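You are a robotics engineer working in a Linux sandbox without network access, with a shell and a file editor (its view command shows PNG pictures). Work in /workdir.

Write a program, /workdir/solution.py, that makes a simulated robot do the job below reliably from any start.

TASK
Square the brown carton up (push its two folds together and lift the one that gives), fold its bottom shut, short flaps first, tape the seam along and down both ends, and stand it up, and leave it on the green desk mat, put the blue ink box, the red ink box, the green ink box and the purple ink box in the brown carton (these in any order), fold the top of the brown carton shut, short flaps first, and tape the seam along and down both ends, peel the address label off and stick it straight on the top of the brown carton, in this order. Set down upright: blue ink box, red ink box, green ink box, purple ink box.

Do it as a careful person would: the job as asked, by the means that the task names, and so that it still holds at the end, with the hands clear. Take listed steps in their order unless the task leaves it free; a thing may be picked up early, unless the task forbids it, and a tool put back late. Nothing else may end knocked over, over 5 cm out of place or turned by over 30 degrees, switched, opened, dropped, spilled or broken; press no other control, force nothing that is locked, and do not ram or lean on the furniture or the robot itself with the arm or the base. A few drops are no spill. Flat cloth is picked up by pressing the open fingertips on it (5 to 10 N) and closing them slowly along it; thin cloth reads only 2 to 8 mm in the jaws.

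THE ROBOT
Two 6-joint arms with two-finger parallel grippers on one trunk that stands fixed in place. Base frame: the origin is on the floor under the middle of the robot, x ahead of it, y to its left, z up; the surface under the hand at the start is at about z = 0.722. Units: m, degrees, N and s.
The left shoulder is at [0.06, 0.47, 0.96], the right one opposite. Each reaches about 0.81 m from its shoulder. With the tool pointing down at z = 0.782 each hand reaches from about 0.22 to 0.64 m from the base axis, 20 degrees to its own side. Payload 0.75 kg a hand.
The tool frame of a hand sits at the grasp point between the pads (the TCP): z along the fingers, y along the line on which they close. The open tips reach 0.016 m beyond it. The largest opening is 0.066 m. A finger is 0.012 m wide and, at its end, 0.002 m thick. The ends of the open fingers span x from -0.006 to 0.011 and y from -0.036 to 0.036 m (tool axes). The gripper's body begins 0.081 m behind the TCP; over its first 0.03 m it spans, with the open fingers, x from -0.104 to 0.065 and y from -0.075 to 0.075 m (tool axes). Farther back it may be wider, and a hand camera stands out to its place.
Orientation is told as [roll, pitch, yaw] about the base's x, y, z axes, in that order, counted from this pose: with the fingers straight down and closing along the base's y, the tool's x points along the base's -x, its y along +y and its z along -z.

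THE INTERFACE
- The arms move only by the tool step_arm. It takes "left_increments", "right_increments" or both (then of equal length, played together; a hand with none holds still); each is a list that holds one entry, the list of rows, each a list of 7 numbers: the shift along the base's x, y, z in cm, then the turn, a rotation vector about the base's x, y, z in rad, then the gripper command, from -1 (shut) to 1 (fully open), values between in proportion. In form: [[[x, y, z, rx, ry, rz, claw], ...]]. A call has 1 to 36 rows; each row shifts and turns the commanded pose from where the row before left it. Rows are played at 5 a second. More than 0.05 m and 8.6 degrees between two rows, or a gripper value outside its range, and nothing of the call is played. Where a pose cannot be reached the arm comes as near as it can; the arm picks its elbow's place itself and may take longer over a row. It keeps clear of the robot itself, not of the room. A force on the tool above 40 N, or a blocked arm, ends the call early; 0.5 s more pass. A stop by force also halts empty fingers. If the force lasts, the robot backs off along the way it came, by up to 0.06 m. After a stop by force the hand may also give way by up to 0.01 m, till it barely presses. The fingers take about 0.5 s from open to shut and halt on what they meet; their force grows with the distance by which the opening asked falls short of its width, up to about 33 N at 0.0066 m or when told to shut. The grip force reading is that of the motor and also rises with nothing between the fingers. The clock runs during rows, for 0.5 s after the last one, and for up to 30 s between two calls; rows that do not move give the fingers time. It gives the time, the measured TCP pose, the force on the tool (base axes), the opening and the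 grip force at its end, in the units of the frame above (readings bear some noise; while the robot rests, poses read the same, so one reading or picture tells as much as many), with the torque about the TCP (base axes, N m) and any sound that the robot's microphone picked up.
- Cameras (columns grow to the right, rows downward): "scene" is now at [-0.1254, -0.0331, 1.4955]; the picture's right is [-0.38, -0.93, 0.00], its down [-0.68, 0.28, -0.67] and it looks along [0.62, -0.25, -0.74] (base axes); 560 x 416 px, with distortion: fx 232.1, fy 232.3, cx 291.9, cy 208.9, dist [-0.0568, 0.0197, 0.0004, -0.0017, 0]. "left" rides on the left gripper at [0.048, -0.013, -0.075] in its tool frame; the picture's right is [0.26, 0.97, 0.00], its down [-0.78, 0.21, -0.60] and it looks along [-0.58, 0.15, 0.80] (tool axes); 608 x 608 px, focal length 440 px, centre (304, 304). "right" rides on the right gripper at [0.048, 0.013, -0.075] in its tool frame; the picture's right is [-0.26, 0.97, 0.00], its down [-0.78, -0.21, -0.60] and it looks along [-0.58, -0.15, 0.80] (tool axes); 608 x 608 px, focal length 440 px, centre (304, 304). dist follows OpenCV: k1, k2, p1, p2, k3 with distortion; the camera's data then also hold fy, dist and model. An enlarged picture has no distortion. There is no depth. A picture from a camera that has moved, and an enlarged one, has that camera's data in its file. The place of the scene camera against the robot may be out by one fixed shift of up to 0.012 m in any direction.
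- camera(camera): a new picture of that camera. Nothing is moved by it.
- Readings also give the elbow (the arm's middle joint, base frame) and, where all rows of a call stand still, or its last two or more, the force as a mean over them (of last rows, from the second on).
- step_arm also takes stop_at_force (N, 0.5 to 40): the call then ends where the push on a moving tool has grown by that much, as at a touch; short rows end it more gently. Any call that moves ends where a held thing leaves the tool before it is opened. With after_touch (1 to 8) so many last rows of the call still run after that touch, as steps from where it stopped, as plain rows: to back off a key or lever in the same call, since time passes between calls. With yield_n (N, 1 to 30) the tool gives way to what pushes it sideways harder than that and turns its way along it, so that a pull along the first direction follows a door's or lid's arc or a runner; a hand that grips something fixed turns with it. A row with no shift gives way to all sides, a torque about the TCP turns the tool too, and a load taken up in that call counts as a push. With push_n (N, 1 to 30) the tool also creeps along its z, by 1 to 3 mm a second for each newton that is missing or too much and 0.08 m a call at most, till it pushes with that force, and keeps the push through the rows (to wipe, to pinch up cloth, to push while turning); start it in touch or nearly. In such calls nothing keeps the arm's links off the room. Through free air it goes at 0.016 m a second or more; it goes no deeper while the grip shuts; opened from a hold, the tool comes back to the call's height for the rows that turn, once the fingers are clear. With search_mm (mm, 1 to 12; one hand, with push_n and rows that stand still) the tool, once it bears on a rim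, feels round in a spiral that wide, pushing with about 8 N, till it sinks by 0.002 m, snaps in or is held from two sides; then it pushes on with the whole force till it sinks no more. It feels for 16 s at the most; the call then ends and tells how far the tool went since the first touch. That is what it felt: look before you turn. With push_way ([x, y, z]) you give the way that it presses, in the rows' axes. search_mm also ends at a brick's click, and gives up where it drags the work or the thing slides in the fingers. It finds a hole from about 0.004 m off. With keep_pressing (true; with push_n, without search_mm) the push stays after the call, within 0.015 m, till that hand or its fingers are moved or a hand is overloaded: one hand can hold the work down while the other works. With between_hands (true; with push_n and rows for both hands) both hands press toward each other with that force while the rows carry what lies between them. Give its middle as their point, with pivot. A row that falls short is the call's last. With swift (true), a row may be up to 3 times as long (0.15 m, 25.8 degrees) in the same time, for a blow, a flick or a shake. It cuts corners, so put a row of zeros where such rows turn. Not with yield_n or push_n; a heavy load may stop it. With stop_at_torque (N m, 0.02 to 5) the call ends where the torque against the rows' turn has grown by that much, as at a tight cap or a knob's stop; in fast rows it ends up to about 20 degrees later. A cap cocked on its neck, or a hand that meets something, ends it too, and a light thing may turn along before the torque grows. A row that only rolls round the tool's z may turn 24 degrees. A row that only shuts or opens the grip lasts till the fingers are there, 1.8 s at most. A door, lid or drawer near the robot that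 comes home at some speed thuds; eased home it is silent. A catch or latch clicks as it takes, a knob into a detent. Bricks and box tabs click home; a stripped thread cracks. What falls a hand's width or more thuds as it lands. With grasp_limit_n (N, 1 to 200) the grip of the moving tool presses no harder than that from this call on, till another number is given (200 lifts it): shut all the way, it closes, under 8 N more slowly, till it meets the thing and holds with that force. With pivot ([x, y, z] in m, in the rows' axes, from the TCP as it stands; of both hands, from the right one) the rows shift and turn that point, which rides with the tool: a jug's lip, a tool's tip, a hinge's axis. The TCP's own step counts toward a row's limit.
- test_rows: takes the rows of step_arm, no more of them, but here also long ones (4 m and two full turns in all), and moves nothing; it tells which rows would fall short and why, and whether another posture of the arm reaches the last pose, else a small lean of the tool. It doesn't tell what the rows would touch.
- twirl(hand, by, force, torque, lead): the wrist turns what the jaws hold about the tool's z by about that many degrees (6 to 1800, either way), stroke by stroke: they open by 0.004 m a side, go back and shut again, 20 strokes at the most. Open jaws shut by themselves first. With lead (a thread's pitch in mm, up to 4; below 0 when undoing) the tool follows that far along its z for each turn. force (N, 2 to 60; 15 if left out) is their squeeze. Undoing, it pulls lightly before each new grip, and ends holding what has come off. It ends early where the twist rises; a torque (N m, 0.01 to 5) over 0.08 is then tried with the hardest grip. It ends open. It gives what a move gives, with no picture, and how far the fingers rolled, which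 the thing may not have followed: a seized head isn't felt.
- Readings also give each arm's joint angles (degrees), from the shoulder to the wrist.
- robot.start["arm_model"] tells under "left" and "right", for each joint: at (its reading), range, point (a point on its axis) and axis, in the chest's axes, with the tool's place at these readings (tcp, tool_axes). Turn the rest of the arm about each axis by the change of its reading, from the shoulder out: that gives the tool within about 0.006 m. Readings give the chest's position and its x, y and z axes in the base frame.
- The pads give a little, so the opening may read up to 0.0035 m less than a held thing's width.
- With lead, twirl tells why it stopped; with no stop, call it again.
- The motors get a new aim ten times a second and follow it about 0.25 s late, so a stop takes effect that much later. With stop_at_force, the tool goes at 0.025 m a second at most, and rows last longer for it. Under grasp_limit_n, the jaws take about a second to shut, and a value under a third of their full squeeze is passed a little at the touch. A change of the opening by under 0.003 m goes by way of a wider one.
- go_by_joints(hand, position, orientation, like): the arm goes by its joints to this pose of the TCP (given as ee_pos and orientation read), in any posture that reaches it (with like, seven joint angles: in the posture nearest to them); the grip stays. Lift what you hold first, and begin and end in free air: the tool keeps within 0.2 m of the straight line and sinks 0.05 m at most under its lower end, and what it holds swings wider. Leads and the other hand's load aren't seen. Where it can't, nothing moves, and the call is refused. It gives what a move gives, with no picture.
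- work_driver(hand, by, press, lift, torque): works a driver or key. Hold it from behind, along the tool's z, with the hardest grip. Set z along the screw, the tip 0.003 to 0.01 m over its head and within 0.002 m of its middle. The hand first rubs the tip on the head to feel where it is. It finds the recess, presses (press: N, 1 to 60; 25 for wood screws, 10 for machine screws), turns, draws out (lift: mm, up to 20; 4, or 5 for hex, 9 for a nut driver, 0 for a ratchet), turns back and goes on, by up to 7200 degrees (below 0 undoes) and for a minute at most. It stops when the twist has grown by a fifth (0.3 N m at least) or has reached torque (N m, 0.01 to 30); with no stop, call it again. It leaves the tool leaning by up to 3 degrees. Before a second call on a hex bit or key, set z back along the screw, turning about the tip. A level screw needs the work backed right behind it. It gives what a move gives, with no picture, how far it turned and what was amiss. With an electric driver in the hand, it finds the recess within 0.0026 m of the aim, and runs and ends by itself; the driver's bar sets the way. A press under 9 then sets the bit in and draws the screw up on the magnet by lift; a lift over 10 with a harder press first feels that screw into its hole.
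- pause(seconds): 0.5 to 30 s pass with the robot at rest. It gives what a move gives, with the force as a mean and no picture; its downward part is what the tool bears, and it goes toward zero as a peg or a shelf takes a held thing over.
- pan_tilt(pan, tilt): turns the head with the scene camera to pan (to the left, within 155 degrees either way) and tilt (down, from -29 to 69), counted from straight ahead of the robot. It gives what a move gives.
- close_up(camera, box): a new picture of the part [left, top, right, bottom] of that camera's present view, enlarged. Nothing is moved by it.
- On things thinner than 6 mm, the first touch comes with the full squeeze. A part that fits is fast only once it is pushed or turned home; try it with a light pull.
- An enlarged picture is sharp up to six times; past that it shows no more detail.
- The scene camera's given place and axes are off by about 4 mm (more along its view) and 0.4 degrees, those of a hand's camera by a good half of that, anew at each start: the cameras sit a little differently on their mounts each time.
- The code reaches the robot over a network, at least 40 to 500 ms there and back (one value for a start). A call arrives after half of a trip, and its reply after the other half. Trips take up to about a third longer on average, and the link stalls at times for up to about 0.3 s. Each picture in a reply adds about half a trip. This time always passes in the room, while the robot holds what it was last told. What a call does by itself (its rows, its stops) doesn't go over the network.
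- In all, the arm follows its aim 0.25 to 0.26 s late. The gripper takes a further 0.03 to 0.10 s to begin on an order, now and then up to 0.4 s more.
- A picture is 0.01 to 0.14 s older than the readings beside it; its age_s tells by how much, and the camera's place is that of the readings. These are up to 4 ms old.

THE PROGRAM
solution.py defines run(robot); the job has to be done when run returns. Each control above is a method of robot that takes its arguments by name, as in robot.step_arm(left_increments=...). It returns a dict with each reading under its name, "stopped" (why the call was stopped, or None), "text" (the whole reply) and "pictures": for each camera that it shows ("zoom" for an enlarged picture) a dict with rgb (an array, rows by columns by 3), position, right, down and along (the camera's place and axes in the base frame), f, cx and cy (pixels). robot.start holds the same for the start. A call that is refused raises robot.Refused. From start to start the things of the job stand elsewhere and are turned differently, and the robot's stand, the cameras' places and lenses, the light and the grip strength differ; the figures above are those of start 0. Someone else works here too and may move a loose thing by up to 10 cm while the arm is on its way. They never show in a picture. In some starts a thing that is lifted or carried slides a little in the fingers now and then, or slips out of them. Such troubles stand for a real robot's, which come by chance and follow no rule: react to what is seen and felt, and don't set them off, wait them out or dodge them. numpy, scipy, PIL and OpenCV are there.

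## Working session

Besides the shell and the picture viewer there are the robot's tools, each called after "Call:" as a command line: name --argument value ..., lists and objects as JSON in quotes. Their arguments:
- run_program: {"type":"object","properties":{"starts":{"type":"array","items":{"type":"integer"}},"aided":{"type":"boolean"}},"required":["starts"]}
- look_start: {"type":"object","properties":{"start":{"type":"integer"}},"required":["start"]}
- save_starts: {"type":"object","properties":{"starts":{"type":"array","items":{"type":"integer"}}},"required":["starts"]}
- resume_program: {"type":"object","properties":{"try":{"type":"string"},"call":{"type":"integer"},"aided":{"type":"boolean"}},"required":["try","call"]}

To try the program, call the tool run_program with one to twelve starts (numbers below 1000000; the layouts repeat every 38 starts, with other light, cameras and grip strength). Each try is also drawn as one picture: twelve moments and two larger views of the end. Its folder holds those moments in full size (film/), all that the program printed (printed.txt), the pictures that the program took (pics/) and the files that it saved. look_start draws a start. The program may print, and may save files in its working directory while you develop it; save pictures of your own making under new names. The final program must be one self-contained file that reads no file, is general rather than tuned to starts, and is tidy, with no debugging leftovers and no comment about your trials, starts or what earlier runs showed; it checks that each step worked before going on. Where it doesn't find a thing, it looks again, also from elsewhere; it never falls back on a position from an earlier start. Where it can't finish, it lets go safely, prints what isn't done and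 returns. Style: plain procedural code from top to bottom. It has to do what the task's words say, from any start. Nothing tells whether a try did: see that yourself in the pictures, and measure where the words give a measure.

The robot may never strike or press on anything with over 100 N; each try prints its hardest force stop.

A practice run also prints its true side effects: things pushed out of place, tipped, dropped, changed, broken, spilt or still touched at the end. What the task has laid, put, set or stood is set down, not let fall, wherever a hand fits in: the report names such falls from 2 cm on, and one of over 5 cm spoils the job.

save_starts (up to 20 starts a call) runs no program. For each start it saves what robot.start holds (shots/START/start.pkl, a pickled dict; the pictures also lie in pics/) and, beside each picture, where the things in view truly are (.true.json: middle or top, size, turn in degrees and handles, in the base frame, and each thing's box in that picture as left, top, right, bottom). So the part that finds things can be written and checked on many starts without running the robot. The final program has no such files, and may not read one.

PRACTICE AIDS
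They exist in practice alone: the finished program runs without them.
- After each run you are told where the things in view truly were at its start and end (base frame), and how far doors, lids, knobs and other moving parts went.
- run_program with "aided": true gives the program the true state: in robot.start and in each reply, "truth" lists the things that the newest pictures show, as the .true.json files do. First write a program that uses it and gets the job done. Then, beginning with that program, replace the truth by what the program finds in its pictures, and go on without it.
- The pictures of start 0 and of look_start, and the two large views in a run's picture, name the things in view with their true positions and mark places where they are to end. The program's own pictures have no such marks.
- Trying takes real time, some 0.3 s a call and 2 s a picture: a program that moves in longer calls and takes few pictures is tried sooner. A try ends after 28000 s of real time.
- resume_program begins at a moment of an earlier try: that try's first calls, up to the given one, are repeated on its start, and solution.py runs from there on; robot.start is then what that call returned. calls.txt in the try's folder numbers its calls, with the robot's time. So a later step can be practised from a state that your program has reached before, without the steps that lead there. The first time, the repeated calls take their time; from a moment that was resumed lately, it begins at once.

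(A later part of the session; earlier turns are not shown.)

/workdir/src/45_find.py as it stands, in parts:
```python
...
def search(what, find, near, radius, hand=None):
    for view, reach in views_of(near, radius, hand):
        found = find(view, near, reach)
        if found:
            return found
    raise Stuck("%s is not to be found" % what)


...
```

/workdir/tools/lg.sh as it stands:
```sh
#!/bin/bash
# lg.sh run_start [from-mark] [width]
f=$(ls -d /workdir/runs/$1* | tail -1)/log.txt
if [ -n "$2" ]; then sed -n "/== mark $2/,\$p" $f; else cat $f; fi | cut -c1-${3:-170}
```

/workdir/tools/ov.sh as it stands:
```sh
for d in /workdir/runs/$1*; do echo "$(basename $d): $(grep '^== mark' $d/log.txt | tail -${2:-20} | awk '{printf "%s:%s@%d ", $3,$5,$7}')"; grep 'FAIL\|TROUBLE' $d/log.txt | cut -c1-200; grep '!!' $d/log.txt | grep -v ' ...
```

```bash
cd /workdir; bash tools/ov.sh 068 | cut -c1-260
```

```text
068_start102: cal:58@111 survey:71@122 square:140@256 up:170@319 short:209@402 yaw:246@473 long:279@533 tape:355@718 stand:440@896 spread:593@1215 pack:672@1389 short2:711@1466 long2:787@1583 tape2:864@1772 
TROUBLE 893 Stuck('the carton is not to be found') ['stick_label:86', 'lay_label:55', 'get_ready:90', 'see_carton:65', 'search:29']
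TROUBLE 914 Stuck('the carton is not to be found') ['stick_label:86', 'lay_label:55', 'get_ready:90', 'see_carton:65', 'search:29']
TROUBLE 937 Stuck('the carton is not to be found') ['stick_label:86', 'lay_label:55', 'get_ready:90', 'see_carton:65', 'search:29']
FAIL Stuck('the carton is not to be found') ['persist:62', 'stick_label:86', 'lay_label:55', 'get_ready:90', 'see_carton:65', 'search:29']
068_start105: cal:58@113 survey:71@124 
TROUBLE 211 Stuck('there is no room to square the carton') ['square_up:141', 'squeeze_open:83', 'get_ready:84']
TROUBLE 311 Stuck('there is no room to square the carton') ['square_up:141', 'squeeze_open:83', 'get_ready:84']
TROUBLE 411 Stuck('there is no room to square the carton') ['square_up:141', 'squeeze_open:83', 'get_ready:84']
FAIL Stuck('there is no room to square the carton') ['persist:62', 'square_up:141', 'squeeze_open:83', 'get_ready:84']
  !! 128 step_arm stopped in row 5 (right hand): the force on the tool passed its limit at 40 N (the
  !! 137 step_arm stopped in row 5 (right hand): the force on the tool passed its limit at 40 N (the
  !! 146 step_arm stopped in row 5 (right hand): the force on the tool passed its limit at 40 N (the
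  !! 155 step_arm stopped in row 5 (right hand): the force on the tool passed its limit at 40 N (the
  !! 164 step_arm stopped in row 5 (right hand): the force on the tool passed its limit at 40 N (the
  !! 173 step_arm stopped in row 5 (right hand): the force on the tool passed its limit at 40 N (the
  !! 182 step_arm stopped in row 5 (right hand): the force on the tool passed its limit at 40 N (the
  !! 191 step_arm stopped in row 5 (right hand): the force on the tool passed its limit at 40 N (the
  !! 200 step_arm stopped in row 5 (right hand): the force on the tool passed its limit at 40 N (the
  !! 209 step_arm stopped in row 5 (right hand): the force on the tool passed its limit at 40 N (the
  !! 228 step_arm stopped in row 5 (right hand): the force on the tool passed its limit at 40 N (the
  !! 237 step_arm stopped in row 5 (right hand): the force on the tool passed its limit at 40 N (the
  !! 246 step_arm stopped in row 5 (right hand): the force on the tool passed its limit at 40 N (the
  !! 255 step_arm stopped in row 5 (right hand): the force on the tool passed its limit at 40 N (the
  !! 264 step_arm stopped in row 5 (right hand): the force on the tool passed its limit at 40 N (the
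  !! 273 step_arm stopped in row 5 (right hand): the force on the tool passed its limit at 40 N (the
  !! 282 step_arm stopped in row 5 (right hand): the force on the tool passed its limit at 40 N (the
  !! 291 step_arm stopped in row 5 (right hand): the force on the tool passed its limit at 40 N (the
  !! 300 step_arm stopped in row 5 (right hand): the force on the tool passed its limit at 40 N (the
  !! 309 step_arm stopped in row 5 (right hand): the force on the tool passed its limit at 40 N (the
  !! 328 step_arm stopped in row 5 (right hand): the force on the tool passed its limit at 40 N (the
  !! 337 step_arm stopped in row 5 (right hand): the force on the tool passed its limit at 40 N (the
  !! 346 step_arm stopped in row 5 (right hand): the force on the tool passed its limit at 40 N (the
  !! 355 step_arm stopped in row 5 (right hand): the force on the tool passed its limit at 40 N (the
  !! 364 step_arm stopped in row 5 (right hand): the force on the tool passed its limit at 40 N (the
  !! 373 step_arm stopped in row 5 (right hand): the force on the tool passed its limit at 40 N (the
  !! 382 step_arm stopped in row 5 (right hand): the force on the tool passed its limit at 40 N (the
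  !! 391 step_arm stopped in row 5 (right hand): the force on the tool passed its limit at 40 N (the
  !! 400 step_arm stopped in row 5 (right hand): the force on the tool passed its limit at 40 N (the
  !! 409 step_arm stopped in row 5 (right hand): the force on the tool passed its limit at 40 N (the
068_start109: cal:60@105 survey:73@114 square:141@231 up:174@294 short:214@374 yaw:238@410 long:295@513 
TROUBLE 305 Stuck('there is no room to turn the carton') ['tape_bottom:17', 'shut_bottom:11', 'carry:178', 'get_ready:84']
TROUBLE 312 Stuck('there is no room to turn the carton') ['tape_bottom:17', 'shut_bottom:11', 'carry:178', 'get_ready:84']
TROUBLE 319 Stuck('there is no room to turn the carton') ['tape_bottom:17', 'shut_bottom:11', 'carry:178', 'get_ready:84']
FAIL Stuck('there is no room to turn the carton') ['persist:62', 'tape_bottom:17', 'shut_bottom:11', 'carry:178', 'get_ready:84']
068_start63: cal:58@117 survey:71@129 square:185@348 up:220@417 short:257@490 yaw:277@524 long:339@637 
TROUBLE 349 Stuck('there is no room to turn the carton') ['tape_bottom:17', 'shut_bottom:11', 'carry:178', 'get_ready:84']
TROUBLE 356 Stuck('there is no room to turn the carton') ['tape_bottom:17', 'shut_bottom:11', 'carry:178', 'get_ready:84']
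TROUBLE 363 Stuck('there is no room to turn the carton') ['tape_bottom:17', 'shut_bottom:11', 'carry:178', 'get_ready:84']
FAIL Stuck('there is no room to turn the carton') ['persist:62', 'tape_bottom:17', 'shut_bottom:11', 'carry:178', 'get_ready:84']
068_start76: cal:59@134 survey:72@151 square:156@344 up:187@417 short:223@498 yaw:244@543 long:281@617 tape:353@818 stand:428@1003 spread:602@1428 pack:683@1620 short2:727@1715 long2:805@1850 tape2:877@2050 
TROUBLE 902 Stuck('the carton is not to be found') ['stick_label:86', 'lay_label:55', 'get_ready:90', 'see_carton:65', 'search:29']
TROUBLE 923 Stuck('the carton is not to be found') ['stick_label:86', 'lay_label:55', 'get_ready:90', 'see_carton:65', 'search:29']
TROUBLE 946 Stuck('the carton is not to be found') ['stick_label:86', 'lay_label:55', 'get_ready:90', 'see_carton:65', 'search:29']
FAIL Stuck('the carton is not to be found') ['persist:62', 'stick_label:86', 'lay_label:55', 'get_ready:90', 'see_carton:65', 'search:29']
068_start77: cal:59@112 survey:72@122 square:134@243 up:166@303 short:201@374 yaw:220@405 
TROUBLE 243 Stuck('the flaps do not give') ['shut_bottom:13', 'fold_flaps:81', 'bend_flaps:50']
TROUBLE 258 Stuck('there is no room to turn the carton') ['shut_bottom:11', 'carry:178', 'get_ready:84']
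TROUBLE 265 Stuck('there is no room to turn the carton') ['shut_bottom:11', 'carry:178', 'get_ready:84']
FAIL Stuck('there is no room to turn the carton') ['persist:62', 'shut_bottom:11', 'carry:178', 'get_ready:84']
068_start78: cal:58@113 survey:71@122 square:169@303 up:199@361 short:233@430 yaw:253@461 long:288@515 
TROUBLE 272 Stuck('the flaps do not give') ['shut_bottom:13', 'fold_flaps:81', 'bend_flaps:50']
TROUBLE 302 Stuck('the left hand does not meet what it should press on') ['tape_bottom:18', 'tape_seam:209', 'hold_flaps_shut:127', 'bear_on:197']
TROUBLE 313 Stuck('there is no room to turn the carton') ['tape_bottom:17', 'shut_bottom:11', 'carry:178', 'get_ready:84']
TROUBLE 320 Stuck('there is no room to turn the carton') ['tape_bottom:17', 'shut_bottom:11', 'carry:178', 'get_ready:84']
FAIL Stuck('there is no room to turn the carton') ['persist:62', 'tape_bottom:17', 'shut_bottom:11', 'carry:178', 'get_ready:84']
  !! 110 step_arm stopped in row 4 (left hand): the force on the tool passed its limit at 40 N (the 
  !! 302 step_arm stopped in row 6 (left hand): the force on the tool passed its limit at 40 N (the 
068_start80: cal:58@112 survey:71@124 square:247@489 up:295@589 short:334@673 yaw:374@753 long:412@820 tape:491@995 stand:574@1169 spread:715@1467 pack:805@1647 short2:846@1726 long2:966@1916 tape2:1041@2085 
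TROUBLE 932 Stuck('the flaps do not give') ['shut_top:31', 'fold_flaps_in_turn:109', 'bend_flaps:50']
TROUBLE 1079 Stuck('the carton is not to be found') ['stick_label:86', 'lay_label:55', 'get_ready:90', 'see_carton:65', 'search:29']
TROUBLE 1100 Stuck('the carton is not to be found') ['stick_label:86', 'lay_label:55', 'get_ready:90', 'see_carton:65', 'search:29']
TROUBLE 1119 Stuck('the carton is not to be found') ['stick_label:86', 'lay_label:55', 'get_ready:90', 'see_carton:65', 'search:29']
FAIL Stuck('the carton is not to be found') ['persist:62', 'stick_label:86', 'lay_label:55', 'get_ready:90', 'see_carton:65', 'search:29']
068_start84: cal:58@112 survey:71@123 square:145@259 up:176@324 short:213@404 yaw:234@443 
TROUBLE 311 Stuck('the carton is not to be found') ['shut_bottom:13', 'fold_flaps:81', 'release_flaps:73', 'see_carton:65', 'search:29']
TROUBLE 336 Stuck('there is no room to turn the carton') ['shut_bottom:11', 'carry:178', 'get_ready:84']
TROUBLE 343 Stuck('there is no room to turn the carton') ['shut_bottom:11', 'carry:178', 'get_ready:84']
FAIL Stuck('there is no room to turn the carton') ['persist:62', 'shut_bottom:11', 'carry:178', 'get_ready:84']
068_start87: cal:109@213 survey:122@223 square:231@423 up:260@480 short:299@556 yaw:321@591 long:354@648 tape:441@832 stand:518@992 spread:730@1428 pack:805@1583 short2:847@1661 
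TROUBLE 680 Stuck('the flaps do not give') ['spread_flaps:47', 'fold_flaps:81', 'bend_flaps:50']
TROUBLE 937 Stuck('the flaps do not give') ['shut_top:32', 'fold_flaps:81', 'bend_flaps:50']
TROUBLE 975 Stuck('there is no room to bend the flaps') ['shut_top:29', 'bend_flaps:35', 'get_ready:84']
TROUBLE 984 Stuck('there is no room to bend the flaps') ['shut_top:29', 'bend_flaps:35', 'get_ready:84']
FAIL Stuck('there is no room to bend the flaps') ['persist:62', 'shut_top:29', 'bend_flaps:35', 'get_ready:84']
  !! 936 step_arm stopped in row 2 (left hand): the arm was blocked; the commanded pose is now the m
068_start91: cal:60@119 survey:73@130 square:172@327 up:207@393 short:246@471 yaw:267@506 long:304@566 tape:379@735 stand:456@894 spread:530@1025 pack:698@1369 short2:739@1445 long2:814@1552 tape2:890@1722 label:972@1845 
TROUBLE 1009 Stuck('the carton is not to be found') ['look_round:93', 'see_carton:65', 'search:29']
TROUBLE 1046 Stuck('the carton is not to be found') ['look_round:93', 'see_carton:65', 'search:29']
TROUBLE 1083 Stuck('the carton is not to be found') ['look_round:93', 'see_carton:65', 'search:29']
FAIL Stuck('the carton is not to be found') ['persist:61', 'look_round:93', 'see_carton:65', 'search:29']
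068_start95: cal:59@118 survey:72@130 square:203@396 up:235@466 short:271@548 yaw:292@586 long:330@654 
TROUBLE 379 Stuck('the carton is not to be found') ['tape_bottom:17', 'shut_bottom:11', 'carry:191', 'see_carton:65', 'search:29']
TROUBLE 486 Stuck("the carton's flaps spring back") ['tape_bottom:17', 'shut_bottom:13', 'fold_flaps:82']
TROUBLE 588 Stuck('the tape does not cover the whole seam') ['tape_bottom:18', 'tape_seam:217']
FAIL Stuck('the tape does not cover the whole seam') ['persist:62', 'tape_bottom:18', 'tape_seam:217']
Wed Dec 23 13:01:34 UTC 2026
```

```bash
cd /workdir && cat src/60_carton.py; sed -n 1,72p src/45_find.py
```

```text
# ---------------------------------------------------------------- squaring and turning the carton

def best_pushes(goal, per_degree):
    """Straight pushes on the flat carton's rim (place, way, length), those first that bring it nearest to goal."""
    def room_at(centre, spin):
        return gap_to_blocks(np.column_stack([centre + rim @ turn(Z, spin).T, np.zeros(len(rim))]), fixed)

    def off_at(centre, spin, room):
        return np.hypot(dist(centre, aim), per_degree * wrap(yaw + spin - yaw_of(goal.R[:, 0]))) + 0.7 * max(0.05 - room, 0)

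    middle, aim = (at_height(c.p + 0.07 * c.R[:, 0], 0.74) for c in (W.carton, goal))
    yaw = yaw_of(W.carton.R[:, 0])
    rim, along = (points @ turn(Z, yaw).T for points in outline(rectangle([0.345, 0.25]), 0.03))
    fixed, pushes = obstacles("desk", *CARTON), []
    room_now = room_at(middle, 0)
    for point, way, slant in [(*place, slant) for place in zip(rim, along) for slant in (-30, -15, 0, 15, 30)]:
        way, centre, spin = turn(Z, 90 + slant) @ way, middle, 0.0
        for length in np.arange(0.015, 0.1, 0.015):
            lever = turn(Z, spin) @ point
            turned = 0.015 * np.cross(lever, way)[2] / (0.13 ** 2 + lever @ lever)
            centre, spin = centre + 0.015 * way - turned * np.cross(Z, lever), spin + np.degrees(turned)
            room = room_at(centre, spin)
            if abs(slant - spin) > 35 or room < min(0.02, room_now):
                break
            pushes.append((off_at(centre, spin, room), at_height(middle + point, MAT_Z), way, length))
    return [push[1:] for push in sorted(pushes, key=lambda push: push[0]) if push[0] < off_at(middle, 0, room_now) - 0.006]


def push_flat_carton(goal, per_degree):
    """Slide the flat carton toward that place with a fingertip; False if no hand can."""
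    def path_of(hand, point, way, length, lean, swing):
        R, start = leaning(yaw_of(way) + swing, lean), point - 0.018 * way
        return [pose(start + 0.07 * Z, R, 0.0), pose(start + 0.012 * Z), pose(point + (length - 0.005) * way + 0.003 * Z)]

    stances = ((0, 0), (0, 180), (20, 0), (25, 70), (25, -70), (38, 90), (38, -90))
    pushes = [push for push in best_pushes(goal, per_degree)
              if push[0][0] > W.desk_front + 0.03 and min(dist(push[0][:2], p[:2]) for p in SHOULDER.values()) < 0.62]
    choices = [(*push, *stance) for push in pushes[:150] for stance in stances]
    options = [choose(path_of, {hand: choices}, ["desk", *CARTON], move_inks=False) for hand in HANDS]
    if not any(options):
        return False
    ways = max(filter(None, options), key=lambda ways: max(way.score for way in ways.values()))
    (hand, way), = ways.items()
    above, down, end = path_of(hand, *way.choice)
    before = W.carton
    go_to_start(ways)
    see_carton()
    if dist(W.carton.p, before.p) < 0.008 and move(hand, down):
        move(hand, pose(end.p + feel_ground(hand)[hand] * Z), speed=0.05)
        shift(hand, 0.07 * Z - 0.015 * way.choice[1])
        see_carton()
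    return True


def right_fold(skew):
    along = W.carton.R[:, 0]
    return at_height(W.carton.p, MAT_Z + 0.002) + 0.102 * along + 0.14 * (cos(skew) * along + sin(skew) * Z)


def path_to_folds(hand, lean, roll, swing):
    """The right jaws stand a little open: the lower fingertip pushes the fold, the upper one holds it down later."""
    out = W.carton.R[:, 0] * (1 if hand == "right" else -1)
    R, gap = leaning(yaw_of(-out) + swing, lean, roll), 0.013 / sin(lean) * (hand == "right")
    tips = [right_fold(skew) for skew in range(2, 136, 19)] if gap else [at_height(W.carton.p, MAT_Z) + 0.102 * out]
    beside = at_height(tips[0], MAT_Z) + (0.018 if gap else 0.015) * out
    level = beside + 0.012 * out * (ground_at(beside, 0.006) != ground_at(beside, -0.006))
    return [pose(tip - to_lower_tip(R, gap), R, gap) for tip in (beside + 0.07 * Z, level + 0.01 * Z, *tips)]


SQUEEZES = {"left": [(lean, roll, swing) for lean, swing in ((45, 0), (41, 0), (49, 0), (49, 12)) for roll in (-90, 90)],
            "right": [(lean, roll, swing) for swing in (0, -15, -28) for lean in (30, 25, 36) for roll in (90, -90)]}


def squeeze_open(higher):
    """Push the flat carton's two folds together, lift the right one and bend the walls past square."""
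    def squeeze(skew, push):
        way = unit(right_fold(skew) - stop)
        left.push, right.push = push * (way @ along) * along - 2 * Z, -1.15 * push * way
        went = move_both({"left": [pose(stop)], "right": [pose(right_fold(skew) + to_tool + trim * Z)]}, 0.04, rest=2 * (skew < 10))
        debug("arc", False)
        return went

    paths = get_ready("square the carton", path_to_folds, SQUEEZES, see_carton, ["desk"], CARTON)
    left, right, along = W.arm["left"], W.arm["right"], W.carton.R[:, 0]
    move_both({hand: paths[hand][:2] for hand in HANDS})
    high, trim = feel_ground(*HANDS), higher - 0.001
    stop, to_tool = paths["left"][2].p + high["left"] * Z, high["right"] * Z - to_lower_tip(right.R, right.gap)
    if ground_at(paths["left"][1].p) < MAT_Z:  # The fingertip would catch on the mat's edge.
        move("left", pose(at_height(left.p, stop[2] + 0.007)), pose(stop - 0.008 * along + 0.007 * Z), speed=0.03)
    for _ in range(4):  # The fold only gives if it is pushed just between its two layers.
        relax(*HANDS)
        move_both({"left": [pose(stop - 0.008 * along)],
                   "right": [pose(right_fold(2) + to_tool + trim * Z + 0.01 * along)]}, 0.03, rest=1)
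        squeeze(2, 1)
        squeeze(2, 8)
        error = (where("right")[0] - to_tool - right_fold(2))[2] - higher
        if abs(error) < 0.0008:
            break
        trim -= 0.8 * error
    gave = all(squeeze(*step) for step in ((2, 13), (5, 17), (12, 18), (20, 18), (28, 16), (38, 12)))
    if not gave or dist(where("left")[0], where("right")[0] - to_tool) > 0.333:
        squeeze(20, 6)
        squeeze(3, 6)
        relax(*HANDS)
        move_both({hand: paths[hand][1::-1] for hand in HANDS}, 0.05)
        return
    for step in ((55, 7), (75, 5), (90, 4)):
        squeeze(*step)
    to_tool = at_height(to_tool, high["right"] - 0.005)
    for skew in (90, 100, 110, 120, 130, 120, 105, 95):
        right.push = -6 * sin(skew) ** 3 * Z - 2 * sin(skew) ** 4 * along
        move("right", pose(right_fold(skew) + to_tool), speed=0.05)
        debug("over", False)
        if skew == 90:
            relax("left")
            move("left", pose(stop - 0.03 * along + 0.03 * Z), pose(stop - 0.12 * along + 0.16 * Z))
        if skew == 130:
            wait(8)
    relax("right")
    move("right", pose(right_fold(85) + to_tool + 0.005 * Z), pose(right_fold(65) + to_tool + 0.04 * Z), speed=0.03)


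def lies_handy():
    """Whether both hands have room at the flat carton's folds, the right one where its arm is stiff enough."""
    ways = choose(path_to_folds, SQUEEZES, ["desk"], CARTON)
    return ways and min(way.room for way in ways.values()) > 0.46 and dist(right_fold(2)[:2], SHOULDER["right"][:2]) < 0.42


def square_up():
    lying = turn(Z, -92) @ turn(X, -90)
    goal = resting(W.carton, [max(min(0.4, W.mat[0] - 0.04), W.desk_front + 0.11, 0.35), max(-0.172, W.mat[1] + 0.06)], lying)
    for higher in (0, -0.0013, 0.0013, 0, -0.0026, 0.0026):
        make_room(footprint(W.carton), 0.025)
        make_room(np.array([[*W.spot, 0.17]]), 0.0)
        for _ in range(10):
            if lies_handy() or dist(W.carton.p, goal.p) < 0.01 and angle_between(W.carton.R, goal.R) < 3:
                break
            make_room(footprint(goal, resting(goal, (goal.p + W.carton.p) / 2, W.carton.R)), 0.05)
            if not any(push_flat_carton(goal, per_degree) for per_degree in (0.0028, 0.008, 0.001)):
                break
        squeeze_open(higher)
        see_carton(others=[Record(**{**vars(W.carton), "skew": 80.0})])
        if W.carton.skew > 30:
            return
    raise Stuck("the carton does not open")


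def seam_of(carton):
    """The way along the carton's seam from its left end to its right one."""
    return carton.R[:, 0] * np.sign(carton.R[:, 0] @ heading(-60))


def carry(place, yaw, tumble=0):
    """Clamp the carton between both hands and set it down there, its seam along yaw, its near side rolled up by tumble."""
    def turning(share):
        seam = seam_of(W.carton)
        return turn(Z, share * wrap(yaw - yaw_of(seam))) @ turn(-seam, share * tumble)

    def path_of(hand, lean, side, offset):
        carton, seam = W.carton, seam_of(W.carton)
        end = seam if hand == "right" else -seam
        middle = middle_of(carton)
        out = turn(-seam, side - tumble / 2) @ Z
        R, reach = frame(-sin(lean) * end - cos(lean) * out, x=-out), (OUTSIDE[0] / 2 + 0.001) * end + offset * out
        last = resting(carton, place, turning(1) @ carton.R).p
        top = MAT_Z + 0.175 if tumble else middle[2] + (0.002 if W.packed else 0.02)
        stations = [(at_height(middle + t * (last - middle), top), turning(t)) for t in np.linspace(0, 1, 7)]
        return ([pose(middle + reach + 0.028 * end + 0.03 * out, R, OPEN), pose(middle + reach + 0.02 * end, R),
                 pose(middle + reach)]
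                + [pose(p + spin @ reach, spin @ R) for p, spin in stations + [(last, turning(1))]]
                + [pose(last + turning(1) @ (reach + 0.025 * end))])

    goal = resting(W.carton, place, turning(1) @ W.carton.R)
    goal.skew = 90.0
    make_room(footprint(goal, resting(goal, (place + W.carton.p) / 2, turning(0.5) @ W.carton.R)), 0.05)
    sides = (0, -10, 10, -20, -30) if tumble else (0, -20, 20, -40, -55)
    choices = [(lean, side, offset) for side in sides for lean in (56, 49, 63, 70) for offset in (0.012, 0.024)]
    paths = get_ready("turn the carton", path_of, dict.fromkeys(HANDS, choices), see_carton, ignore=CARTON)
    goal = resting(goal, place, turning(1) @ W.carton.R)
    move_both({hand: paths[hand][1:2] for hand in HANDS})
    settle(*HANDS)
    move_both({hand: paths[hand][2:3] for hand in HANDS}, speed=0.04)
    for i, share in enumerate([0, *np.linspace(0, 1, 7), 1], 2):
        squeeze = 8 * turning(share) @ seam_of(W.carton)
        W.arm["left"].push, W.arm["right"].push = squeeze, -squeeze
        move_both({hand: paths[hand][i:i + 1] for hand in HANDS}, speed=0.05, rest=3 * (i == 2))
        if i in (2, 6, 9, 10): debug("carry")
    relax(*HANDS)
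    move_both({hand: paths[hand][-1:] for hand in HANDS}, speed=0.03)
    know_carton(goal)
    see_carton(others=[resting(goal, place, goal.R @ turn(X, way)) for way in (-90, 90) if tumble])


def stand_carton(end_up, place):
    """Roll the carton over, a quarter turn at a time, until that end is up."""
    for _ in range(5):
        if not is_lying(W.carton) and upper_end(W.carton) == end_up:
            return
        if not -102 < yaw_of(seam_of(W.carton)) < -68:
            carry(W.spot, ROLLING_YAW)
        points = W.carton.R[:, 2] * (1 if end_up == TOP else -1)
        carry(place, ROLLING_YAW, -90 if points[0] > 0.3 else 90)
    raise Stuck("the carton does not stand")
# ---------------------------------------------------------------- looking for things

DESK_RADIUS = 0.55
ROLLING_YAW, TAPING_YAW = -76, -34  # How the seam has to run for the hands to roll the carton over, and to tape it.


def views_of(near, radius, hand):
    """Pictures of a place, first from a hand that is over it; then, with the arms aside, of the whole desk."""
    if hand:
        yield hand_look(hand), radius / 2
    yield look(near, radius), radius
    free = [hand for hand in HANDS if not W.arm[hand].load and not W.arm[hand].push.any()]
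    park(*free)
    yield look(near, radius + 0.1), radius + 0.1
    yield look(W.mat, DESK_RADIUS), DESK_RADIUS + dist(near[:2], W.mat[:2])
    for hand in free:
        for q in viewing_postures(hand, near, 2):
            travel(hand, q)
            wait(0.5)
            yield hand_look(hand), radius + 0.15
        park(hand)


def search(what, find, near, radius, hand=None):
    for view, reach in views_of(near, radius, hand):
        found = find(view, near, reach)
        if found:
            return found
    raise Stuck("%s is not to be found" % what)


def see_gun(near, radius=0.18, hand=None):
    know_gun(search("the tape gun", find_gun, near, radius, hand))


def see_label(near, radius=0.15):
    know_label(search("the address label", find_label, near, radius))


def see_ink(name, near, radius=0.1, hand=None):
    def find(view, near, radius):
        return find_ink(view, name, near, radius)

    ink = search("the %s ink box" % name, find, near, radius, hand)
    if name in W.inks:
        known = yaw_of(W.inks[name].R[:, 0])
        ink.R = turn(Z, known + wrap(yaw_of(ink.R[:, 0]) - known, 90))
    if name not in W.packed:
        ink.p[2] = ground_at(ink.p) + INK[2] / 2
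    know_ink(name, ink)


def see_carton(flaps=(), others=()):
    """Find the carton anew, with the angles of these flaps; it may also be like one of the others."""
    def find(view, near, radius):
        match = carton_matcher(view)
        for far, seen, slack in ((False, 0.4, 0.035), (True, 0.6, 0.05)):
            fits = [fit_carton(match, guess, flaps, far) for guess in (W.carton, *others)]
            carton, quality = min(fits, key=lambda fit: fit[1].cost)
            if quality.seen > seen and quality.wrong < slack and quality.missed < slack:
                return carton
        return None

    middle = np.mean([b.centre for carton in (W.carton, *others) for b in panels(carton)], 0)
    know_carton(search("the carton", find, middle, 0.23))


def overhang(p, yaw):
    """How far the carton would jut out over the mat's edge at that place, with its seam along yaw."""
    reach = np.abs((p - W.mat) @ turn(Z, W.mat_yaw)) + np.abs(turn(Z, yaw - W.mat_yaw)) @ OUTSIDE / 2
    return (reach[:2] - MAT_SIZE / 2).max()
```

```bash
cd /workdir && bash tools/lg.sh 068_start109 short 200 | awk '!/flaps l e/ || NR%3==0' | head -50
```

```text
== mark short call 214 t 374.6
214 choose carry l(70,0,0.012) r1.00 r(49,-40,0.012) r1.00 0s
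221 carton 442 -112 -75 err 1 1 -1 y-0.2 t0 skew 88/88 flaps 95 0 95 0 / 87 -1 87 - (0 - 0 -) q 93 3 1 x1
237 carton 436 -118 -32 err -3 1 -1 y0.7 t0 skew 88/89 flaps 95 0 95 0 / 87 -1 87 - (0 - 0 -) q 82 3 2 x1
== mark yaw call 238 t 410.9
238 choose bend_flaps l(50,20,1) r1.00 r(50,20,1) r1.00 0s
243 carton 436 -118 -32 err -3 2 -1 y0.7 t0 skew 88/89 flaps 95 0 95 0 / 87 -1 87 -1 (- - - 0) q 85 3 2 x1
249 flaps l e 7 4 2 F -6 8 0 | r e 1 -2 -2 F -6 -5 -1 | 440 -116 849 y-32 up 0 0 -90 s87.3 87 3 87 3
252 flaps l e 9 8 2 F -2 11 4 | r e 0 -1 0 F -9 -7 0 | 441 -115 849 y-33 up 0 0 -90 s87.5 87 10 87 11
255 flaps l e 3 1 -3 F -2 12 3 | r e 0 -1 0 F -9 -10 1 | 443 -111 849 y-32 up 0 0 -90 s87.9 88 14 87 37
258 flaps l e -6 -3 -2 F -4 13 2 | r e 1 1 1 F -6 -10 5 | 444 -105 848 y-30 up 0 0 -90 s88.0 89 28 87 61
261 flaps l e -1 -2 3 F 1 -3 6 | r e 0 1 -2 F 2 0 0 | 473 -68 852 y-26 up 0 4 -86 s87.6 89 10 87 54
264 flaps l e 6 3 3 F -2 2 7 | r e 0 -1 0 F -5 -3 1 | 476 -64 853 y-26 up 0 4 -86 s87.5 89 10 87 68
267 flaps l e 5 3 1 F 4 -4 6 | r e 0 1 0 F -6 -4 1 | 477 -59 848 y-26 up 0 0 -90 s87.3 89 10 88 78
273 carton 473 -63 -27 err 0 -2 -1 y1.7 t0 skew 88/87 flaps 95 13 95 70 / 88 10 87 46 (- 1 - -) q 87 3 2 x2
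273 choose bend_flaps l(50,20,1) r1.00 r(50,0,1) r1.00 0s
276 carton 472 -63 -29 err -1 -3 -1 y0.6 t0 skew 88/87 flaps 95 13 95 70 / 88 10 87 46 (- - - 2) q 86 4 2 x2
281 flaps l e 6 5 0 F -9 10 2 | r e 3 -1 2 F -6 -7 3 | 477 -60 848 y-29 up 0 0 -90 s87.2 89 19 88 77
284 flaps l e 0 0 -1 F -4 7 4 | r e 2 -2 3 F -4 -6 7 | 476 -60 848 y-29 up 0 0 -90 s87.3 90 44 89 87
287 flaps l e -4 -4 2 F 1 -1 7 | r e 2 -3 -1 F -3 -5 5 | 475 -62 848 y-29 up 0 0 -90 s87.3 90 79 90 90
294 carton 479 -63 -29 err 3 -3 -1 y0.5 t0 skew 88/87 flaps 95 56 95 48 / 89 53 89 53 (- - - 2) q 89 3 2 x1
== mark long call 295 t 513.6
300 carton 479 -63 -28 no truth q 90 3 2 x1
301 red tape gun 545 -505 749 
302 blue ink box 319 179 751 err 0 -1 0 y-1 tilt0
303 red ink box 381 157 751 err 0 0 0 y1 tilt0
304 green ink box 439 179 751 err 0 -1 0 y1 tilt0
305 purple ink box 516 119 751 err 0 0 0 y0 tilt0
305 choose carry None 0s
   why l (56,0,0.012)wrist2.5 (56,0,0.024)wrist2.5 (49,0,0.012)wrist2.4 (49,0,0.024)wrist2.5 (63,0,0.012)wrist2.9 (63,0,0.024)wrist2.9 (70,0,0.012)deck3.2 (70,0,0.024)deck3.5 (56,-20,0.012)deck3.4 (56
   why r (56,0,0.012)reach (56,0,0.024)reach (49,0,0.012)reach (49,0,0.024)reach (63,0,0.012)reach (63,0,0.024)reach (70,0,0.012)reach (70,0,0.024)reach (56,-20,0.012)reach (56,-20,0.024)reach (49,-20
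TROUBLE 305 Stuck('there is no room to turn the carton') ['tape_bottom:17', 'shut_bottom:11', 'carry:178', 'get_ready:84']
307 carton 479 -64 -28 no truth q 90 3 2 x1
308 red tape gun 545 -505 749 
309 blue ink box 319 179 751 err 0 -1 0 y-1 tilt0
310 red ink box 381 157 751 err 0 0 0 y0 tilt0
311 green ink box 439 179 751 err 0 -1 0 y1 tilt0
312 purple ink box 515 119 751 err 0 0 0 y-0 tilt0
312 choose carry None 0s
   why l (56,0,0.012)wrist2.5 (56,0,0.024)wrist2.5 (49,0,0.012)wrist2.4 (49,0,0.024)wrist2.5 (63,0,0.012)wrist2.9 (63,0,0.024)wrist2.9 (70,0,0.012)deck3.2 (70,0,0.024)deck3.5 (56,-20,0.012)deck3.4 (56
   why r (56,0,0.012)reach (56,0,0.024)reach (49,0,0.012)reach (49,0,0.024)reach (63,0,0.012)reach (63,0,0.024)reach (70,0,0.012)reach (70,0,0.024)reach (56,-20,0.012)reach (56,-20,0.024)reach (49,-20
TROUBLE 312 Stuck('there is no room to turn the carton') ['tape_bottom:17', 'shut_bottom:11', 'carry:178', 'get_ready:84']
314 carton 479 -63 -28 no truth q 90 3 2 x1
315 red tape gun 545 -504 749 
316 blue ink box 319 179 751 err 0 -1 0 y-0 tilt0
317 red ink box 381 156 751 err 0 0 0 y0 tilt0
318 green ink box 439 179 751 err 0 -1 0 y-0 tilt0
319 purple ink box 515 119 751 err 0 0 0 y0 tilt0
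319 choose carry None 0s
   why l (56,0,0.012)wrist2.5 (56,0,0.024)wrist2.5 (49,0,0.012)wrist2.4 (49,0,0.024)wrist2.5 (63,0,0.012)wrist2.9 (63,0,0.024)wrist2.9 (70,0,0.012)deck3.2 (70,0,0.024)deck3.5 (56,-20,0.012)deck3.4 (56
```

```bash
cd /workdir && for s in 109 77 76; do echo $s; bash tools/lg.sh 068_start$s yaw 200 | grep -m24 "flaps l e\|TROUB\|choose" | sed 's/ flaps l e//; s/ up / u/' | cut -c1-130; done
```

```text
109
238 choose bend_flaps l(50,20,1) r1.00 r(50,20,1) r1.00 0s
248 7 5 3 F -8 8 1 | r e 1 -3 -3 F -7 -4 1 | 441 -117 848 y-32 u0 0 -90 s87.6 87 2 87 2
249 7 4 2 F -6 8 0 | r e 1 -2 -2 F -6 -5 -1 | 440 -116 849 y-32 u0 0 -90 s87.3 87 3 87 3
250 7 3 2 F -8 10 1 | r e 0 1 -1 F -4 -4 0 | 440 -116 849 y-33 u0 0 -90 s87.4 87 4 87 5
251 11 8 2 F -9 14 2 | r e 0 -1 1 F -9 -7 0 | 441 -115 850 y-33 u0 1 -89 s87.5 87 9 87 9
252 9 8 2 F -2 11 4 | r e 0 -1 0 F -9 -7 0 | 441 -115 849 y-33 u0 0 -90 s87.5 87 10 87 11
253 8 6 2 F 9 3 6 | r e 1 -1 -1 F -8 -8 0 | 441 -115 849 y-33 u0 0 -90 s87.6 87 11 87 13
254 8 6 1 F -4 14 4 | r e 0 -3 -1 F -8 -10 0 | 443 -113 849 y-32 u0 0 -90 s87.8 87 14 87 26
255 3 1 -3 F -2 12 3 | r e 0 -1 0 F -9 -10 1 | 443 -111 849 y-32 u0 0 -90 s87.9 88 14 87 37
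256 4 5 -6 F -6 16 2 | r e 2 -1 2 F -9 -11 2 | 445 -108 848 y-31 u0 0 -90 s87.8 88 18 87 48
257 3 3 -5 F 3 6 3 | r e 2 -2 1 F -9 -11 3 | 445 -108 848 y-31 u0 0 -90 s87.8 88 19 87 49
258 -6 -3 -2 F -4 13 2 | r e 1 1 1 F -6 -10 5 | 444 -105 848 y-30 u0 0 -90 s88.0 89 28 87 61
259 -32 -21 1 F -9 11 3 | r e -6 8 -1 F -5 -3 1 | 447 -83 848 y-28 u0 0 -90 s87.6 89 13 87 53
260 -15 -12 2 F -10 9 4 | r e -5 6 -2 F -7 -2 -1 | 462 -75 850 y-26 u0 1 -89 s87.6 89 10 87 52
261 -1 -2 3 F 1 -3 6 | r e 0 1 -2 F 2 0 0 | 473 -68 852 y-26 u0 4 -86 s87.6 89 10 87 54
262 4 3 1 F -12 9 5 | r e 0 -1 2 F -6 -2 1 | 476 -64 854 y-26 u0 5 -85 s87.5 89 10 87 60
263 6 5 1 F -10 8 5 | r e 0 1 2 F -6 -4 0 | 477 -62 854 y-26 u0 5 -85 s87.5 89 10 87 66
264 6 3 3 F -2 2 7 | r e 0 -1 0 F -5 -3 1 | 476 -64 853 y-26 u0 4 -86 s87.5 89 10 87 68
265 4 3 -4 F -9 6 4 | r e 0 0 -2 F -6 -4 0 | 476 -60 850 y-27 u0 2 -88 s87.4 89 10 88 73
266 5 2 0 F -11 9 3 | r e 0 0 -1 F -6 -3 2 | 476 -61 849 y-27 u0 1 -89 s87.4 89 10 88 73
267 5 3 1 F 4 -4 6 | r e 0 1 0 F -6 -4 1 | 477 -59 848 y-26 u0 0 -90 s87.3 89 10 88 78
269 5 3 -1 F -9 8 4 | r e 1 1 1 F -5 -3 1 | 477 -59 848 y-27 u0 0 -90 s87.3 89 10 88 80
273 choose bend_flaps l(50,20,1) r1.00 r(50,0,1) r1.00 0s
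280 5 5 4 F -2 3 5 | r e 1 -4 2 F -7 -6 2 | 475 -61 848 y-29 u0 0 -90 s87.3 89 18 88 73
77
220 choose bend_flaps l(50,20,1) r1.00 r(50,20,1) r1.00 0s
232 9 4 1 F -6 8 0 | r e 1 -1 -2 F -6 -4 0 | 411 -118 848 y-33 u0 0 -90 s87.3 87 2 86 2
233 9 4 0 F -3 6 0 | r e 1 0 -2 F -6 -4 -1 | 411 -118 849 y-33 u0 0 -90 s87.3 87 2 86 3
234 7 3 1 F 10 -3 4 | r e 0 0 -2 F -5 -4 -2 | 410 -118 849 y-33 u0 0 -90 s87.4 87 4 86 5
235 8 9 1 F -3 12 2 | r e 1 -3 2 F -8 -8 -1 | 410 -119 850 y-31 u0 2 -88 s87.5 87 8 86 10
236 6 5 1 F -1 9 2 | r e 1 -2 0 F -7 -10 2 | 410 -120 850 y-31 u0 1 -89 s87.6 87 12 86 12
237 10 8 1 F -5 16 1 | r e 1 -2 -1 F -10 -12 1 | 412 -117 849 y-32 u0 0 -90 s87.8 87 18 87 18
238 7 5 0 F -1 12 2 | r e 1 -2 -1 F -10 -11 0 | 412 -117 849 y-33 u0 0 -90 s87.9 87 19 87 24
239 4 2 -2 F -6 17 0 | r e -1 0 -1 F -9 -11 -1 | 410 -117 849 y-33 u0 0 -90 s88.1 87 21 86 31
240 3 4 -2 F -6 18 1 | r e -1 1 0 F -9 -13 0 | 411 -115 849 y-33 u0 0 -90 s88.3 88 28 87 42
241 -17 -11 -2 F -6 12 0 | r e -1 4 3 F -6 -7 4 | 411 -104 848 y-28 u0 0 -90 s88.0 89 27 87 67
242 -44 -29 0 F -6 4 4 | r e -2 7 2 F -4 -2 1 | 413 -89 848 y-25 u0 0 -90 s87.6 88 11 86 50
TROUBLE 243 Stuck('the flaps do not give') ['shut_bottom:13', 'fold_flaps:81', 'bend_flaps:50']
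258 choose carry None 0s
TROUBLE 258 Stuck('there is no room to turn the carton') ['shut_bottom:11', 'carry:178', 'get_ready:84']
265 choose carry None 0s
TROUBLE 265 Stuck('there is no room to turn the carton') ['shut_bottom:11', 'carry:178', 'get_ready:84']
76
244 choose bend_flaps l(50,20,1) r1.00 r(50,20,1) r1.00 0s
256 9 4 7 F -11 11 -1 | r e 2 -3 -1 F -6 -3 0 | 417 -120 848 y-35 u0 0 -90 s90.5 87 2 86 1
257 9 3 6 F -4 7 2 | r e 2 -2 0 F -5 -3 0 | 416 -119 848 y-35 u0 0 -90 s89.6 87 2 86 3
258 5 2 2 F -5 9 2 | r e 1 0 -1 F -2 -3 0 | 414 -118 848 y-34 u0 0 -90 s89.0 87 4 86 5
259 9 7 1 F -7 13 2 | r e -2 -1 -1 F -7 -8 1 | 413 -116 848 y-34 u0 0 -90 s88.2 86 9 86 8
260 9 6 0 F -5 11 4 | r e -1 0 -1 F -9 -7 1 | 413 -116 848 y-34 u0 0 -90 s88.2 86 10 86 9
261 8 5 0 F -6 13 3 | r e 0 0 0 F -9 -7 1 | 413 -116 848 y-34 u0 0 -90 s88.2 86 11 86 10
262 11 9 1 F -4 16 5 | r e -1 -1 0 F -10 -9 2 | 414 -116 848 y-34 u0 0 -90 s88.2 86 18 86 15
263 8 5 0 F 1 11 4 | r e 0 0 0 F -10 -9 3 | 414 -116 848 y-34 u0 0 -90 s88.2 86 19 86 22
264 6 3 -2 F 7 5 4 | r e 0 0 0 F -10 -10 2 | 413 -116 848 y-33 u0 0 -90 s88.2 86 20 86 25
265 2 3 -4 F -1 15 3 | r e 0 0 -1 F -11 -9 3 | 413 -116 848 y-33 u0 0 -90 s89.4 87 29 86 38
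266 2 3 -5 F 2 11 3 | r e 1 -1 -1 F -10 -10 3 | 412 -117 848 y-32 u0 0 -90 s89.3 87 40 86 48
267 5 4 -2 F 0 11 5 | r e 1 -2 -1 F -9 -8 3 | 413 -118 848 y-32 u0 0 -90 s89.4 87 48 87 54
268 6 4 -1 F -2 13 4 | r e 1 -1 -1 F -9 -9 3 | 413 -118 848 y-32 u0 0 -90 s89.4 88 58 88 61
269 4 2 0 F -1 11 5 | r e 1 -1 -1 F -9 -7 4 | 413 -117 848 y-32 u0 0 -90 s89.4 88 68 88 71
270 -4 -2 -2 F -4 12 5 | r e 0 0 0 F -8 -7 4 | 414 -116 848 y-32 u0 0 -90 s89.5 89 75 89 83
271 -13 -8 -3 F -8 9 5 | r e 1 1 1 F -5 -4 6 | 415 -115 848 y-33 u0 0 -90 s89.5 90 84 90 90
272 -8 -5 -2 F -1 1 4 | r e 1 1 0 F -3 -4 6 | 415 -115 848 y-32 u0 0 -90 s89.5 90 84 90 90
273 -4 -2 -2 F 0 -2 4 | r e 1 1 0 F 0 -2 6 | 415 -115 848 y-32 u0 0 -90 s89.5 90 84 90 90
274 1 -1 4 F 7 -10 8 | r e -2 1 2 F -3 -3 8 | 414 -116 848 y-32 u0 0 -90 s89.5 90 90 90 90
276 2 -1 4 F 7 -8 9 | r e -2 3 2 F -4 -2 8 | 414 -116 848 y-32 u0 0 -90 s89.5 90 90 90 90
289 choose hold_flaps_shut l(50,0) r1.00 0s
294 choose path_to_gun r(12,0) r0.97 0s
301 choose lay_tape r(-5,55) r1.00 0s
```

```bash
cd /workdir && grep -n "def lean_in" -B1 -A12 src/20_move.py; grep -n "def hinge_of" -A14 src/40_things.py;  grep -n "^[A-Z_, ]* = " src/40_things.py src/30_see.py | cut -c1-150
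```

```text
174-
175:def lean_in(hand, limit, share=0.8):
176-    """In touch with something, raise the push by what it takes to bring the fingertips to their aim."""
177-    arm = W.arm[hand]
178-    p, _, axes, places = chain(hand, arm.q)
179-    levers = np.cross(axes, p - places)
180-    give = levers.T @ np.diag(np.radians(JOINT_GIVE)) @ levers
181-    arm.push = arm.push + share * np.linalg.solve(give, arm.p - where(hand)[0])
182-    arm.push *= min(1, limit / (np.linalg.norm(arm.push) + 1e-9))
183-
184-
185-def bear_on(hand, aim, push):
186-    """Press on what is at the aim with that force; gives how far beyond the aim it is met."""
187-    arm, way, depth = W.arm[hand], unit(push), 0.0
125:def hinge_of(carton, end, side):
126-    """The middle of a flap's hinge, the way out of its wall and the way that the unbent flap points."""
127-    slant = 0.14 * heading(-carton.skew)
128-    middle = 0.07 * Y + [0.1 * X + slant / 2, 0 * X, -0.1 * X + slant / 2, slant][side]
129-    out = heading(90 * side + (90 - carton.skew) * (side in SHORT))
130-    up = Z if end == TOP else -Z
131-    height = INSIDE[2] / 2 - CARD_THICKNESS * (side in SHORT)
132-    return carton.p + carton.R @ (middle + height * up), carton.R @ out, carton.R @ up
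133-
134-
135-def panels(carton):
136-    """The four walls and the eight flaps, as blocks."""
137-    walls, flaps = [], []
138-    for side in range(4):
139-        hinge, out, up = hinge_of(carton, TOP, side)
src/40_things.py:3:CORNER_SIGNS = np.array([(x, y, z) for z in (1, -1) for y in (1, -1) for x in (1, -1)])
src/40_things.py:117:INSIDE = np.array([0.20, 0.14, 0.111])
src/40_things.py:118:CARD_THICKNESS, FLAP = 0.0037, 0.0695
src/40_things.py:119:OUTSIDE = INSIDE + 2 * CARD_THICKNESS
src/40_things.py:120:BOTTOM, TOP = 0, 1
src/40_things.py:121:SHORT, LONG = (0, 2), (1, 3)
src/40_things.py:122:CARTON = ["walls", SHORT, LONG]  # Its parts as obstacles.
src/40_things.py:223:INKS = {"blue": BLUE, "red": RED, "green": GREEN, "purple": PURPLE}
src/40_things.py:224:INK = np.array([0.042, 0.042, 0.062])
src/40_things.py:225:INK_CAP = 0.0185
src/40_things.py:226:LABEL = np.array([0.085, 0.055, 0.0])
src/40_things.py:227:LABEL_Z = 0.795
src/40_things.py:229:HANDLE = block([-0.088, -0.0165, 0], np.eye(3), [0.126, 0.021, 0.030])
src/40_things.py:230:ROLL, ROLLER = np.array([0.038, 0.01, 0]), np.array([0.139, -0.0505, 0])
src/30_see.py:3:WHITE, MAT, CARD, TAPE, RED, BLUE, GREEN, PURPLE, DARK = range(9)
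src/30_see.py:5:HUES = np.float32([(0, 0), (-0.47, -0.15), (0.2, -0.29), (0.4, -0.75), (1.05, -0.07), (-0.52, 0.63),
src/30_see.py:7:SIGHT = {"left": np.array([-0.58, 0.15, 0.8]), "right": np.array([-0.58, -0.15, 0.8])}
src/30_see.py:8:SCENE_ERROR_SPREAD = np.array([0.008, 0.008, 0.008, 0.007, 0.007, 0.007])
src/30_see.py:182:                R = leaning(yaw, lean, roll)
```

```bash
cd /workdir && cat > tools/fl.py <<'E'
"one line per bend_flaps: fl.py RUNGLOB"
import sys,glob,re
for f in sorted(glob.glob(f'/workdir/runs/{sys.argv[1]}*/log.txt')):
    print(f.split('/')[-2]); cur=None; rows=[]
    def out():
        if cur and rows:
            a,b=rows[0],rows[-1]; print('  ',cur,'|',a[0],a[1],'y',a[2],'d',b[0]-a[0],b[1]-a[1],(b[2]-a[2]+90)%180-90,'|',a[3],'>',b[3],'n',len(rows))
    for l in open(f):
        if 'choose bend_flaps' in l: out(); rows=[]; cur=re.sub(r' r[\d.]+| \d+s$|choose bend_flaps ','',l.strip())
        m=re.search(r'flaps l e.*\| (-?\d+) (-?\d+) \d+ y(-?\d+) up .* s[\d.]+ (.*)',l)
        if m: rows.append((*map(int,m.groups()[:3]),m.group(4)))
        if 'TROUBLE' in l and 'flaps' in l: out(); cur=None; print('   ',l.strip()[:50])
        if 'choose pin' in l: out(); cur=None
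    out()
E
for s in 87 80 76 95 84 78; do python3 tools/fl.py 068_start$s; done
```

```text
068_start87
   260 l(50,0,1) r(50,0,-1) | 441 -116 y -75 d -4 5 -1 | 2 0 4 0 > 143 -2 142 -2 n 19
   321 l(50,20,1) r(50,20,1) | 439 -120 y -34 d 1 8 4 | 86 1 86 0 > 90 90 90 90 n 18
   630 l(15,-35,-1) r(0,0,1) | 445 -126 y -32 d 6 -5 0 | -3 1 -8 0 > -53 1 -93 0 n 9
   653 l(0,48,1) r(0,20,-1) | 455 -130 y -38 d 7 -2 -4 | -30 -5 -56 -6 > -30 -79 - -84 n 16
    TROUBLE 680 Stuck('the flaps do not give') ['sprea
   705 l(0,48,1) r(0,0,-1) | 447 -151 y -39 d 0 0 0 | -30 -48 -56 -43 > - -115 - -105 n 10
   808 l(22,-20,-1) r(50,-20,-1) | 430 -141 y -41 d -19 21 0 | -30 -71 -26 -63 > 3 -71 31 -63 n 22
   857 r(50,20,-1) | 408 -119 y -41 d 38 49 33 | 5 -70 113 -51 > - -70 115 2 n 24
   888 l(35,20,-1) | 448 -70 y -7 d 1 0 0 | 5 -71 69 -14 > 5 -71 69 -14 n 21
   918 l(50,0,-1) r(50,0,-1) | 448 -63 y -9 d 16 19 -4 | 5 -67 69 -13 > 5 2 69 -1 n 12
    TROUBLE 937 Stuck('the flaps do not give') ['shut_
   949 l(0,35,1) r(0,0,1) | 464 -43 y -13 d 1 0 0 | 5 -24 69 -17 > 5 -113 69 -108 n 12
    TROUBLE 975 Stuck('there is no room to bend the fl
    TROUBLE 984 Stuck('there is no room to bend the fl
068_start80
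   295 l(50,0,-1) r(50,0,-1) | 430 -118 y -74 d -3 4 -1 | 3 0 5 0 > 143 -2 143 -2 n 19
   374 l(50,20,1) r(50,20,1) | 428 -120 y -33 d 0 4 2 | 87 2 86 2 > 90 90 90 90 n 21
   652 l(15,-35,1) r(0,0,-1) | 425 -147 y -34 d 8 -4 1 | -4 0 -7 1 > -55 0 -89 1 n 9
   673 l(0,48,1) r(0,20,-1) | 431 -151 y -34 d 0 -3 0 | -32 -3 -54 -4 > - -114 - -108 n 28
   808 l(22,-20,-1) r(35,-20,-1) | 431 -154 y -35 d 7 -4 1 | -21 -69 -43 -65 > 142 -69 123 - n 22
   859 r(50,20,1) | 438 -158 y -34 d 2 2 2 | 86 -69 111 -54 > 90 -69 111 90 n 19
   891 l(50,35,1) | 441 -155 y -32 d 0 0 -1 | 94 -60 92 91 > 94 67 92 90 n 33
    TROUBLE 932 Stuck('the flaps do not give') ['shut_
   945 l(22,35,1) r(50,20,-1) | 441 -155 y -33 d 0 0 0 | 88 37 87 50 > 90 90 90 88 n 8
068_start76
   187 l(50,0,1) r(50,0,1) | 418 -123 y -78 d -2 4 1 | 2 0 3 0 > 143 0 142 0 n 19
   244 l(50,20,1) r(50,20,1) | 417 -120 y -35 d -3 4 3 | 87 2 86 1 > 90 90 90 90 n 20
   543 l(15,-20,-1) r(0,-20,-1) | 413 -118 y -34 d 7 -5 0 | -4 0 -7 1 > -54 0 -92 1 n 9
   567 l(0,48,1) r(0,20,-1) | 420 -126 y -36 d 0 0 0 | -31 -5 -56 -6 > -31 -117 - -106 n 22
   686 l(35,0,-1) r(12,-20,-1) | 421 -127 y -36 d 5 -3 2 | -31 -70 -45 -64 > 142 - 123 - n 24
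   739 r(50,0,-1) | 427 -131 y -33 d 1 0 0 | 86 -70 111 -60 > 90 -70 111 87 n 19
   765 l(50,20,1) | 428 -131 y -33 d -1 0 0 | 93 -65 92 90 > 92 90 92 90 n 29
068_start95
   235 l(50,0,1) r(50,0,-1) | 434 -120 y -76 d 0 2 1 | 2 0 3 0 > 143 0 143 0 n 19
   292 l(50,20,1) r(50,20,1) | 429 -119 y -32 d -31 -46 9 | 87 2 86 2 > 89 82 90 10 n 21
   386 l(50,20,1) r(50,0,-1) | 426 -124 y -35 d -32 -42 7 | 87 48 86 11 > 88 76 89 10 n 15
   415 l(50,20,1) r(50,0,-1) | 393 -175 y -29 d -26 -37 8 | 87 58 89 14 > 88 75 89 10 n 10
   438 l(50,35,-1) r(50,0,-1) | 387 -180 y -23 d 3 16 4 | 90 32 89 82 > 90 37 90 86 n 9
   463 l(50,20,1) r(50,0,-1) | 384 -182 y -19 d -10 -18 -3 | 90 90 90 51 > 89 81 89 59 n 10
    TROUBLE 486 Stuck("the carton's flaps spring back"
068_start84
   176 l(50,0,-1) r(50,0,-1) | 387 -108 y -73 d -1 1 3 | 2 0 3 0 > 142 -1 142 -1 n 19
   234 l(50,20,1) r(50,20,1) | 391 -113 y -35 d 18 48 9 | 86 2 86 1 > 89 15 89 80 n 20
   267 l(50,20,1) r(50,0,1) | 413 -63 y -26 d -3 7 -1 | 89 25 88 68 > 90 90 90 90 n 9
    TROUBLE 311 Stuck('the carton is not to be found')
068_start78
   199 l(50,0,-1) r(50,0,1) | 444 -122 y -76 d -1 4 1 | 2 0 3 0 > 143 0 143 0 n 19
   253 l(50,35,1) r(50,20,1) | 437 -120 y -32 d 3 22 6 | 86 2 86 1 > 88 21 86 55 n 10
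    TROUBLE 272 Stuck('the flaps do not give') ['shut_
    TROUBLE 302 Stuck('the left hand does not meet wha
```

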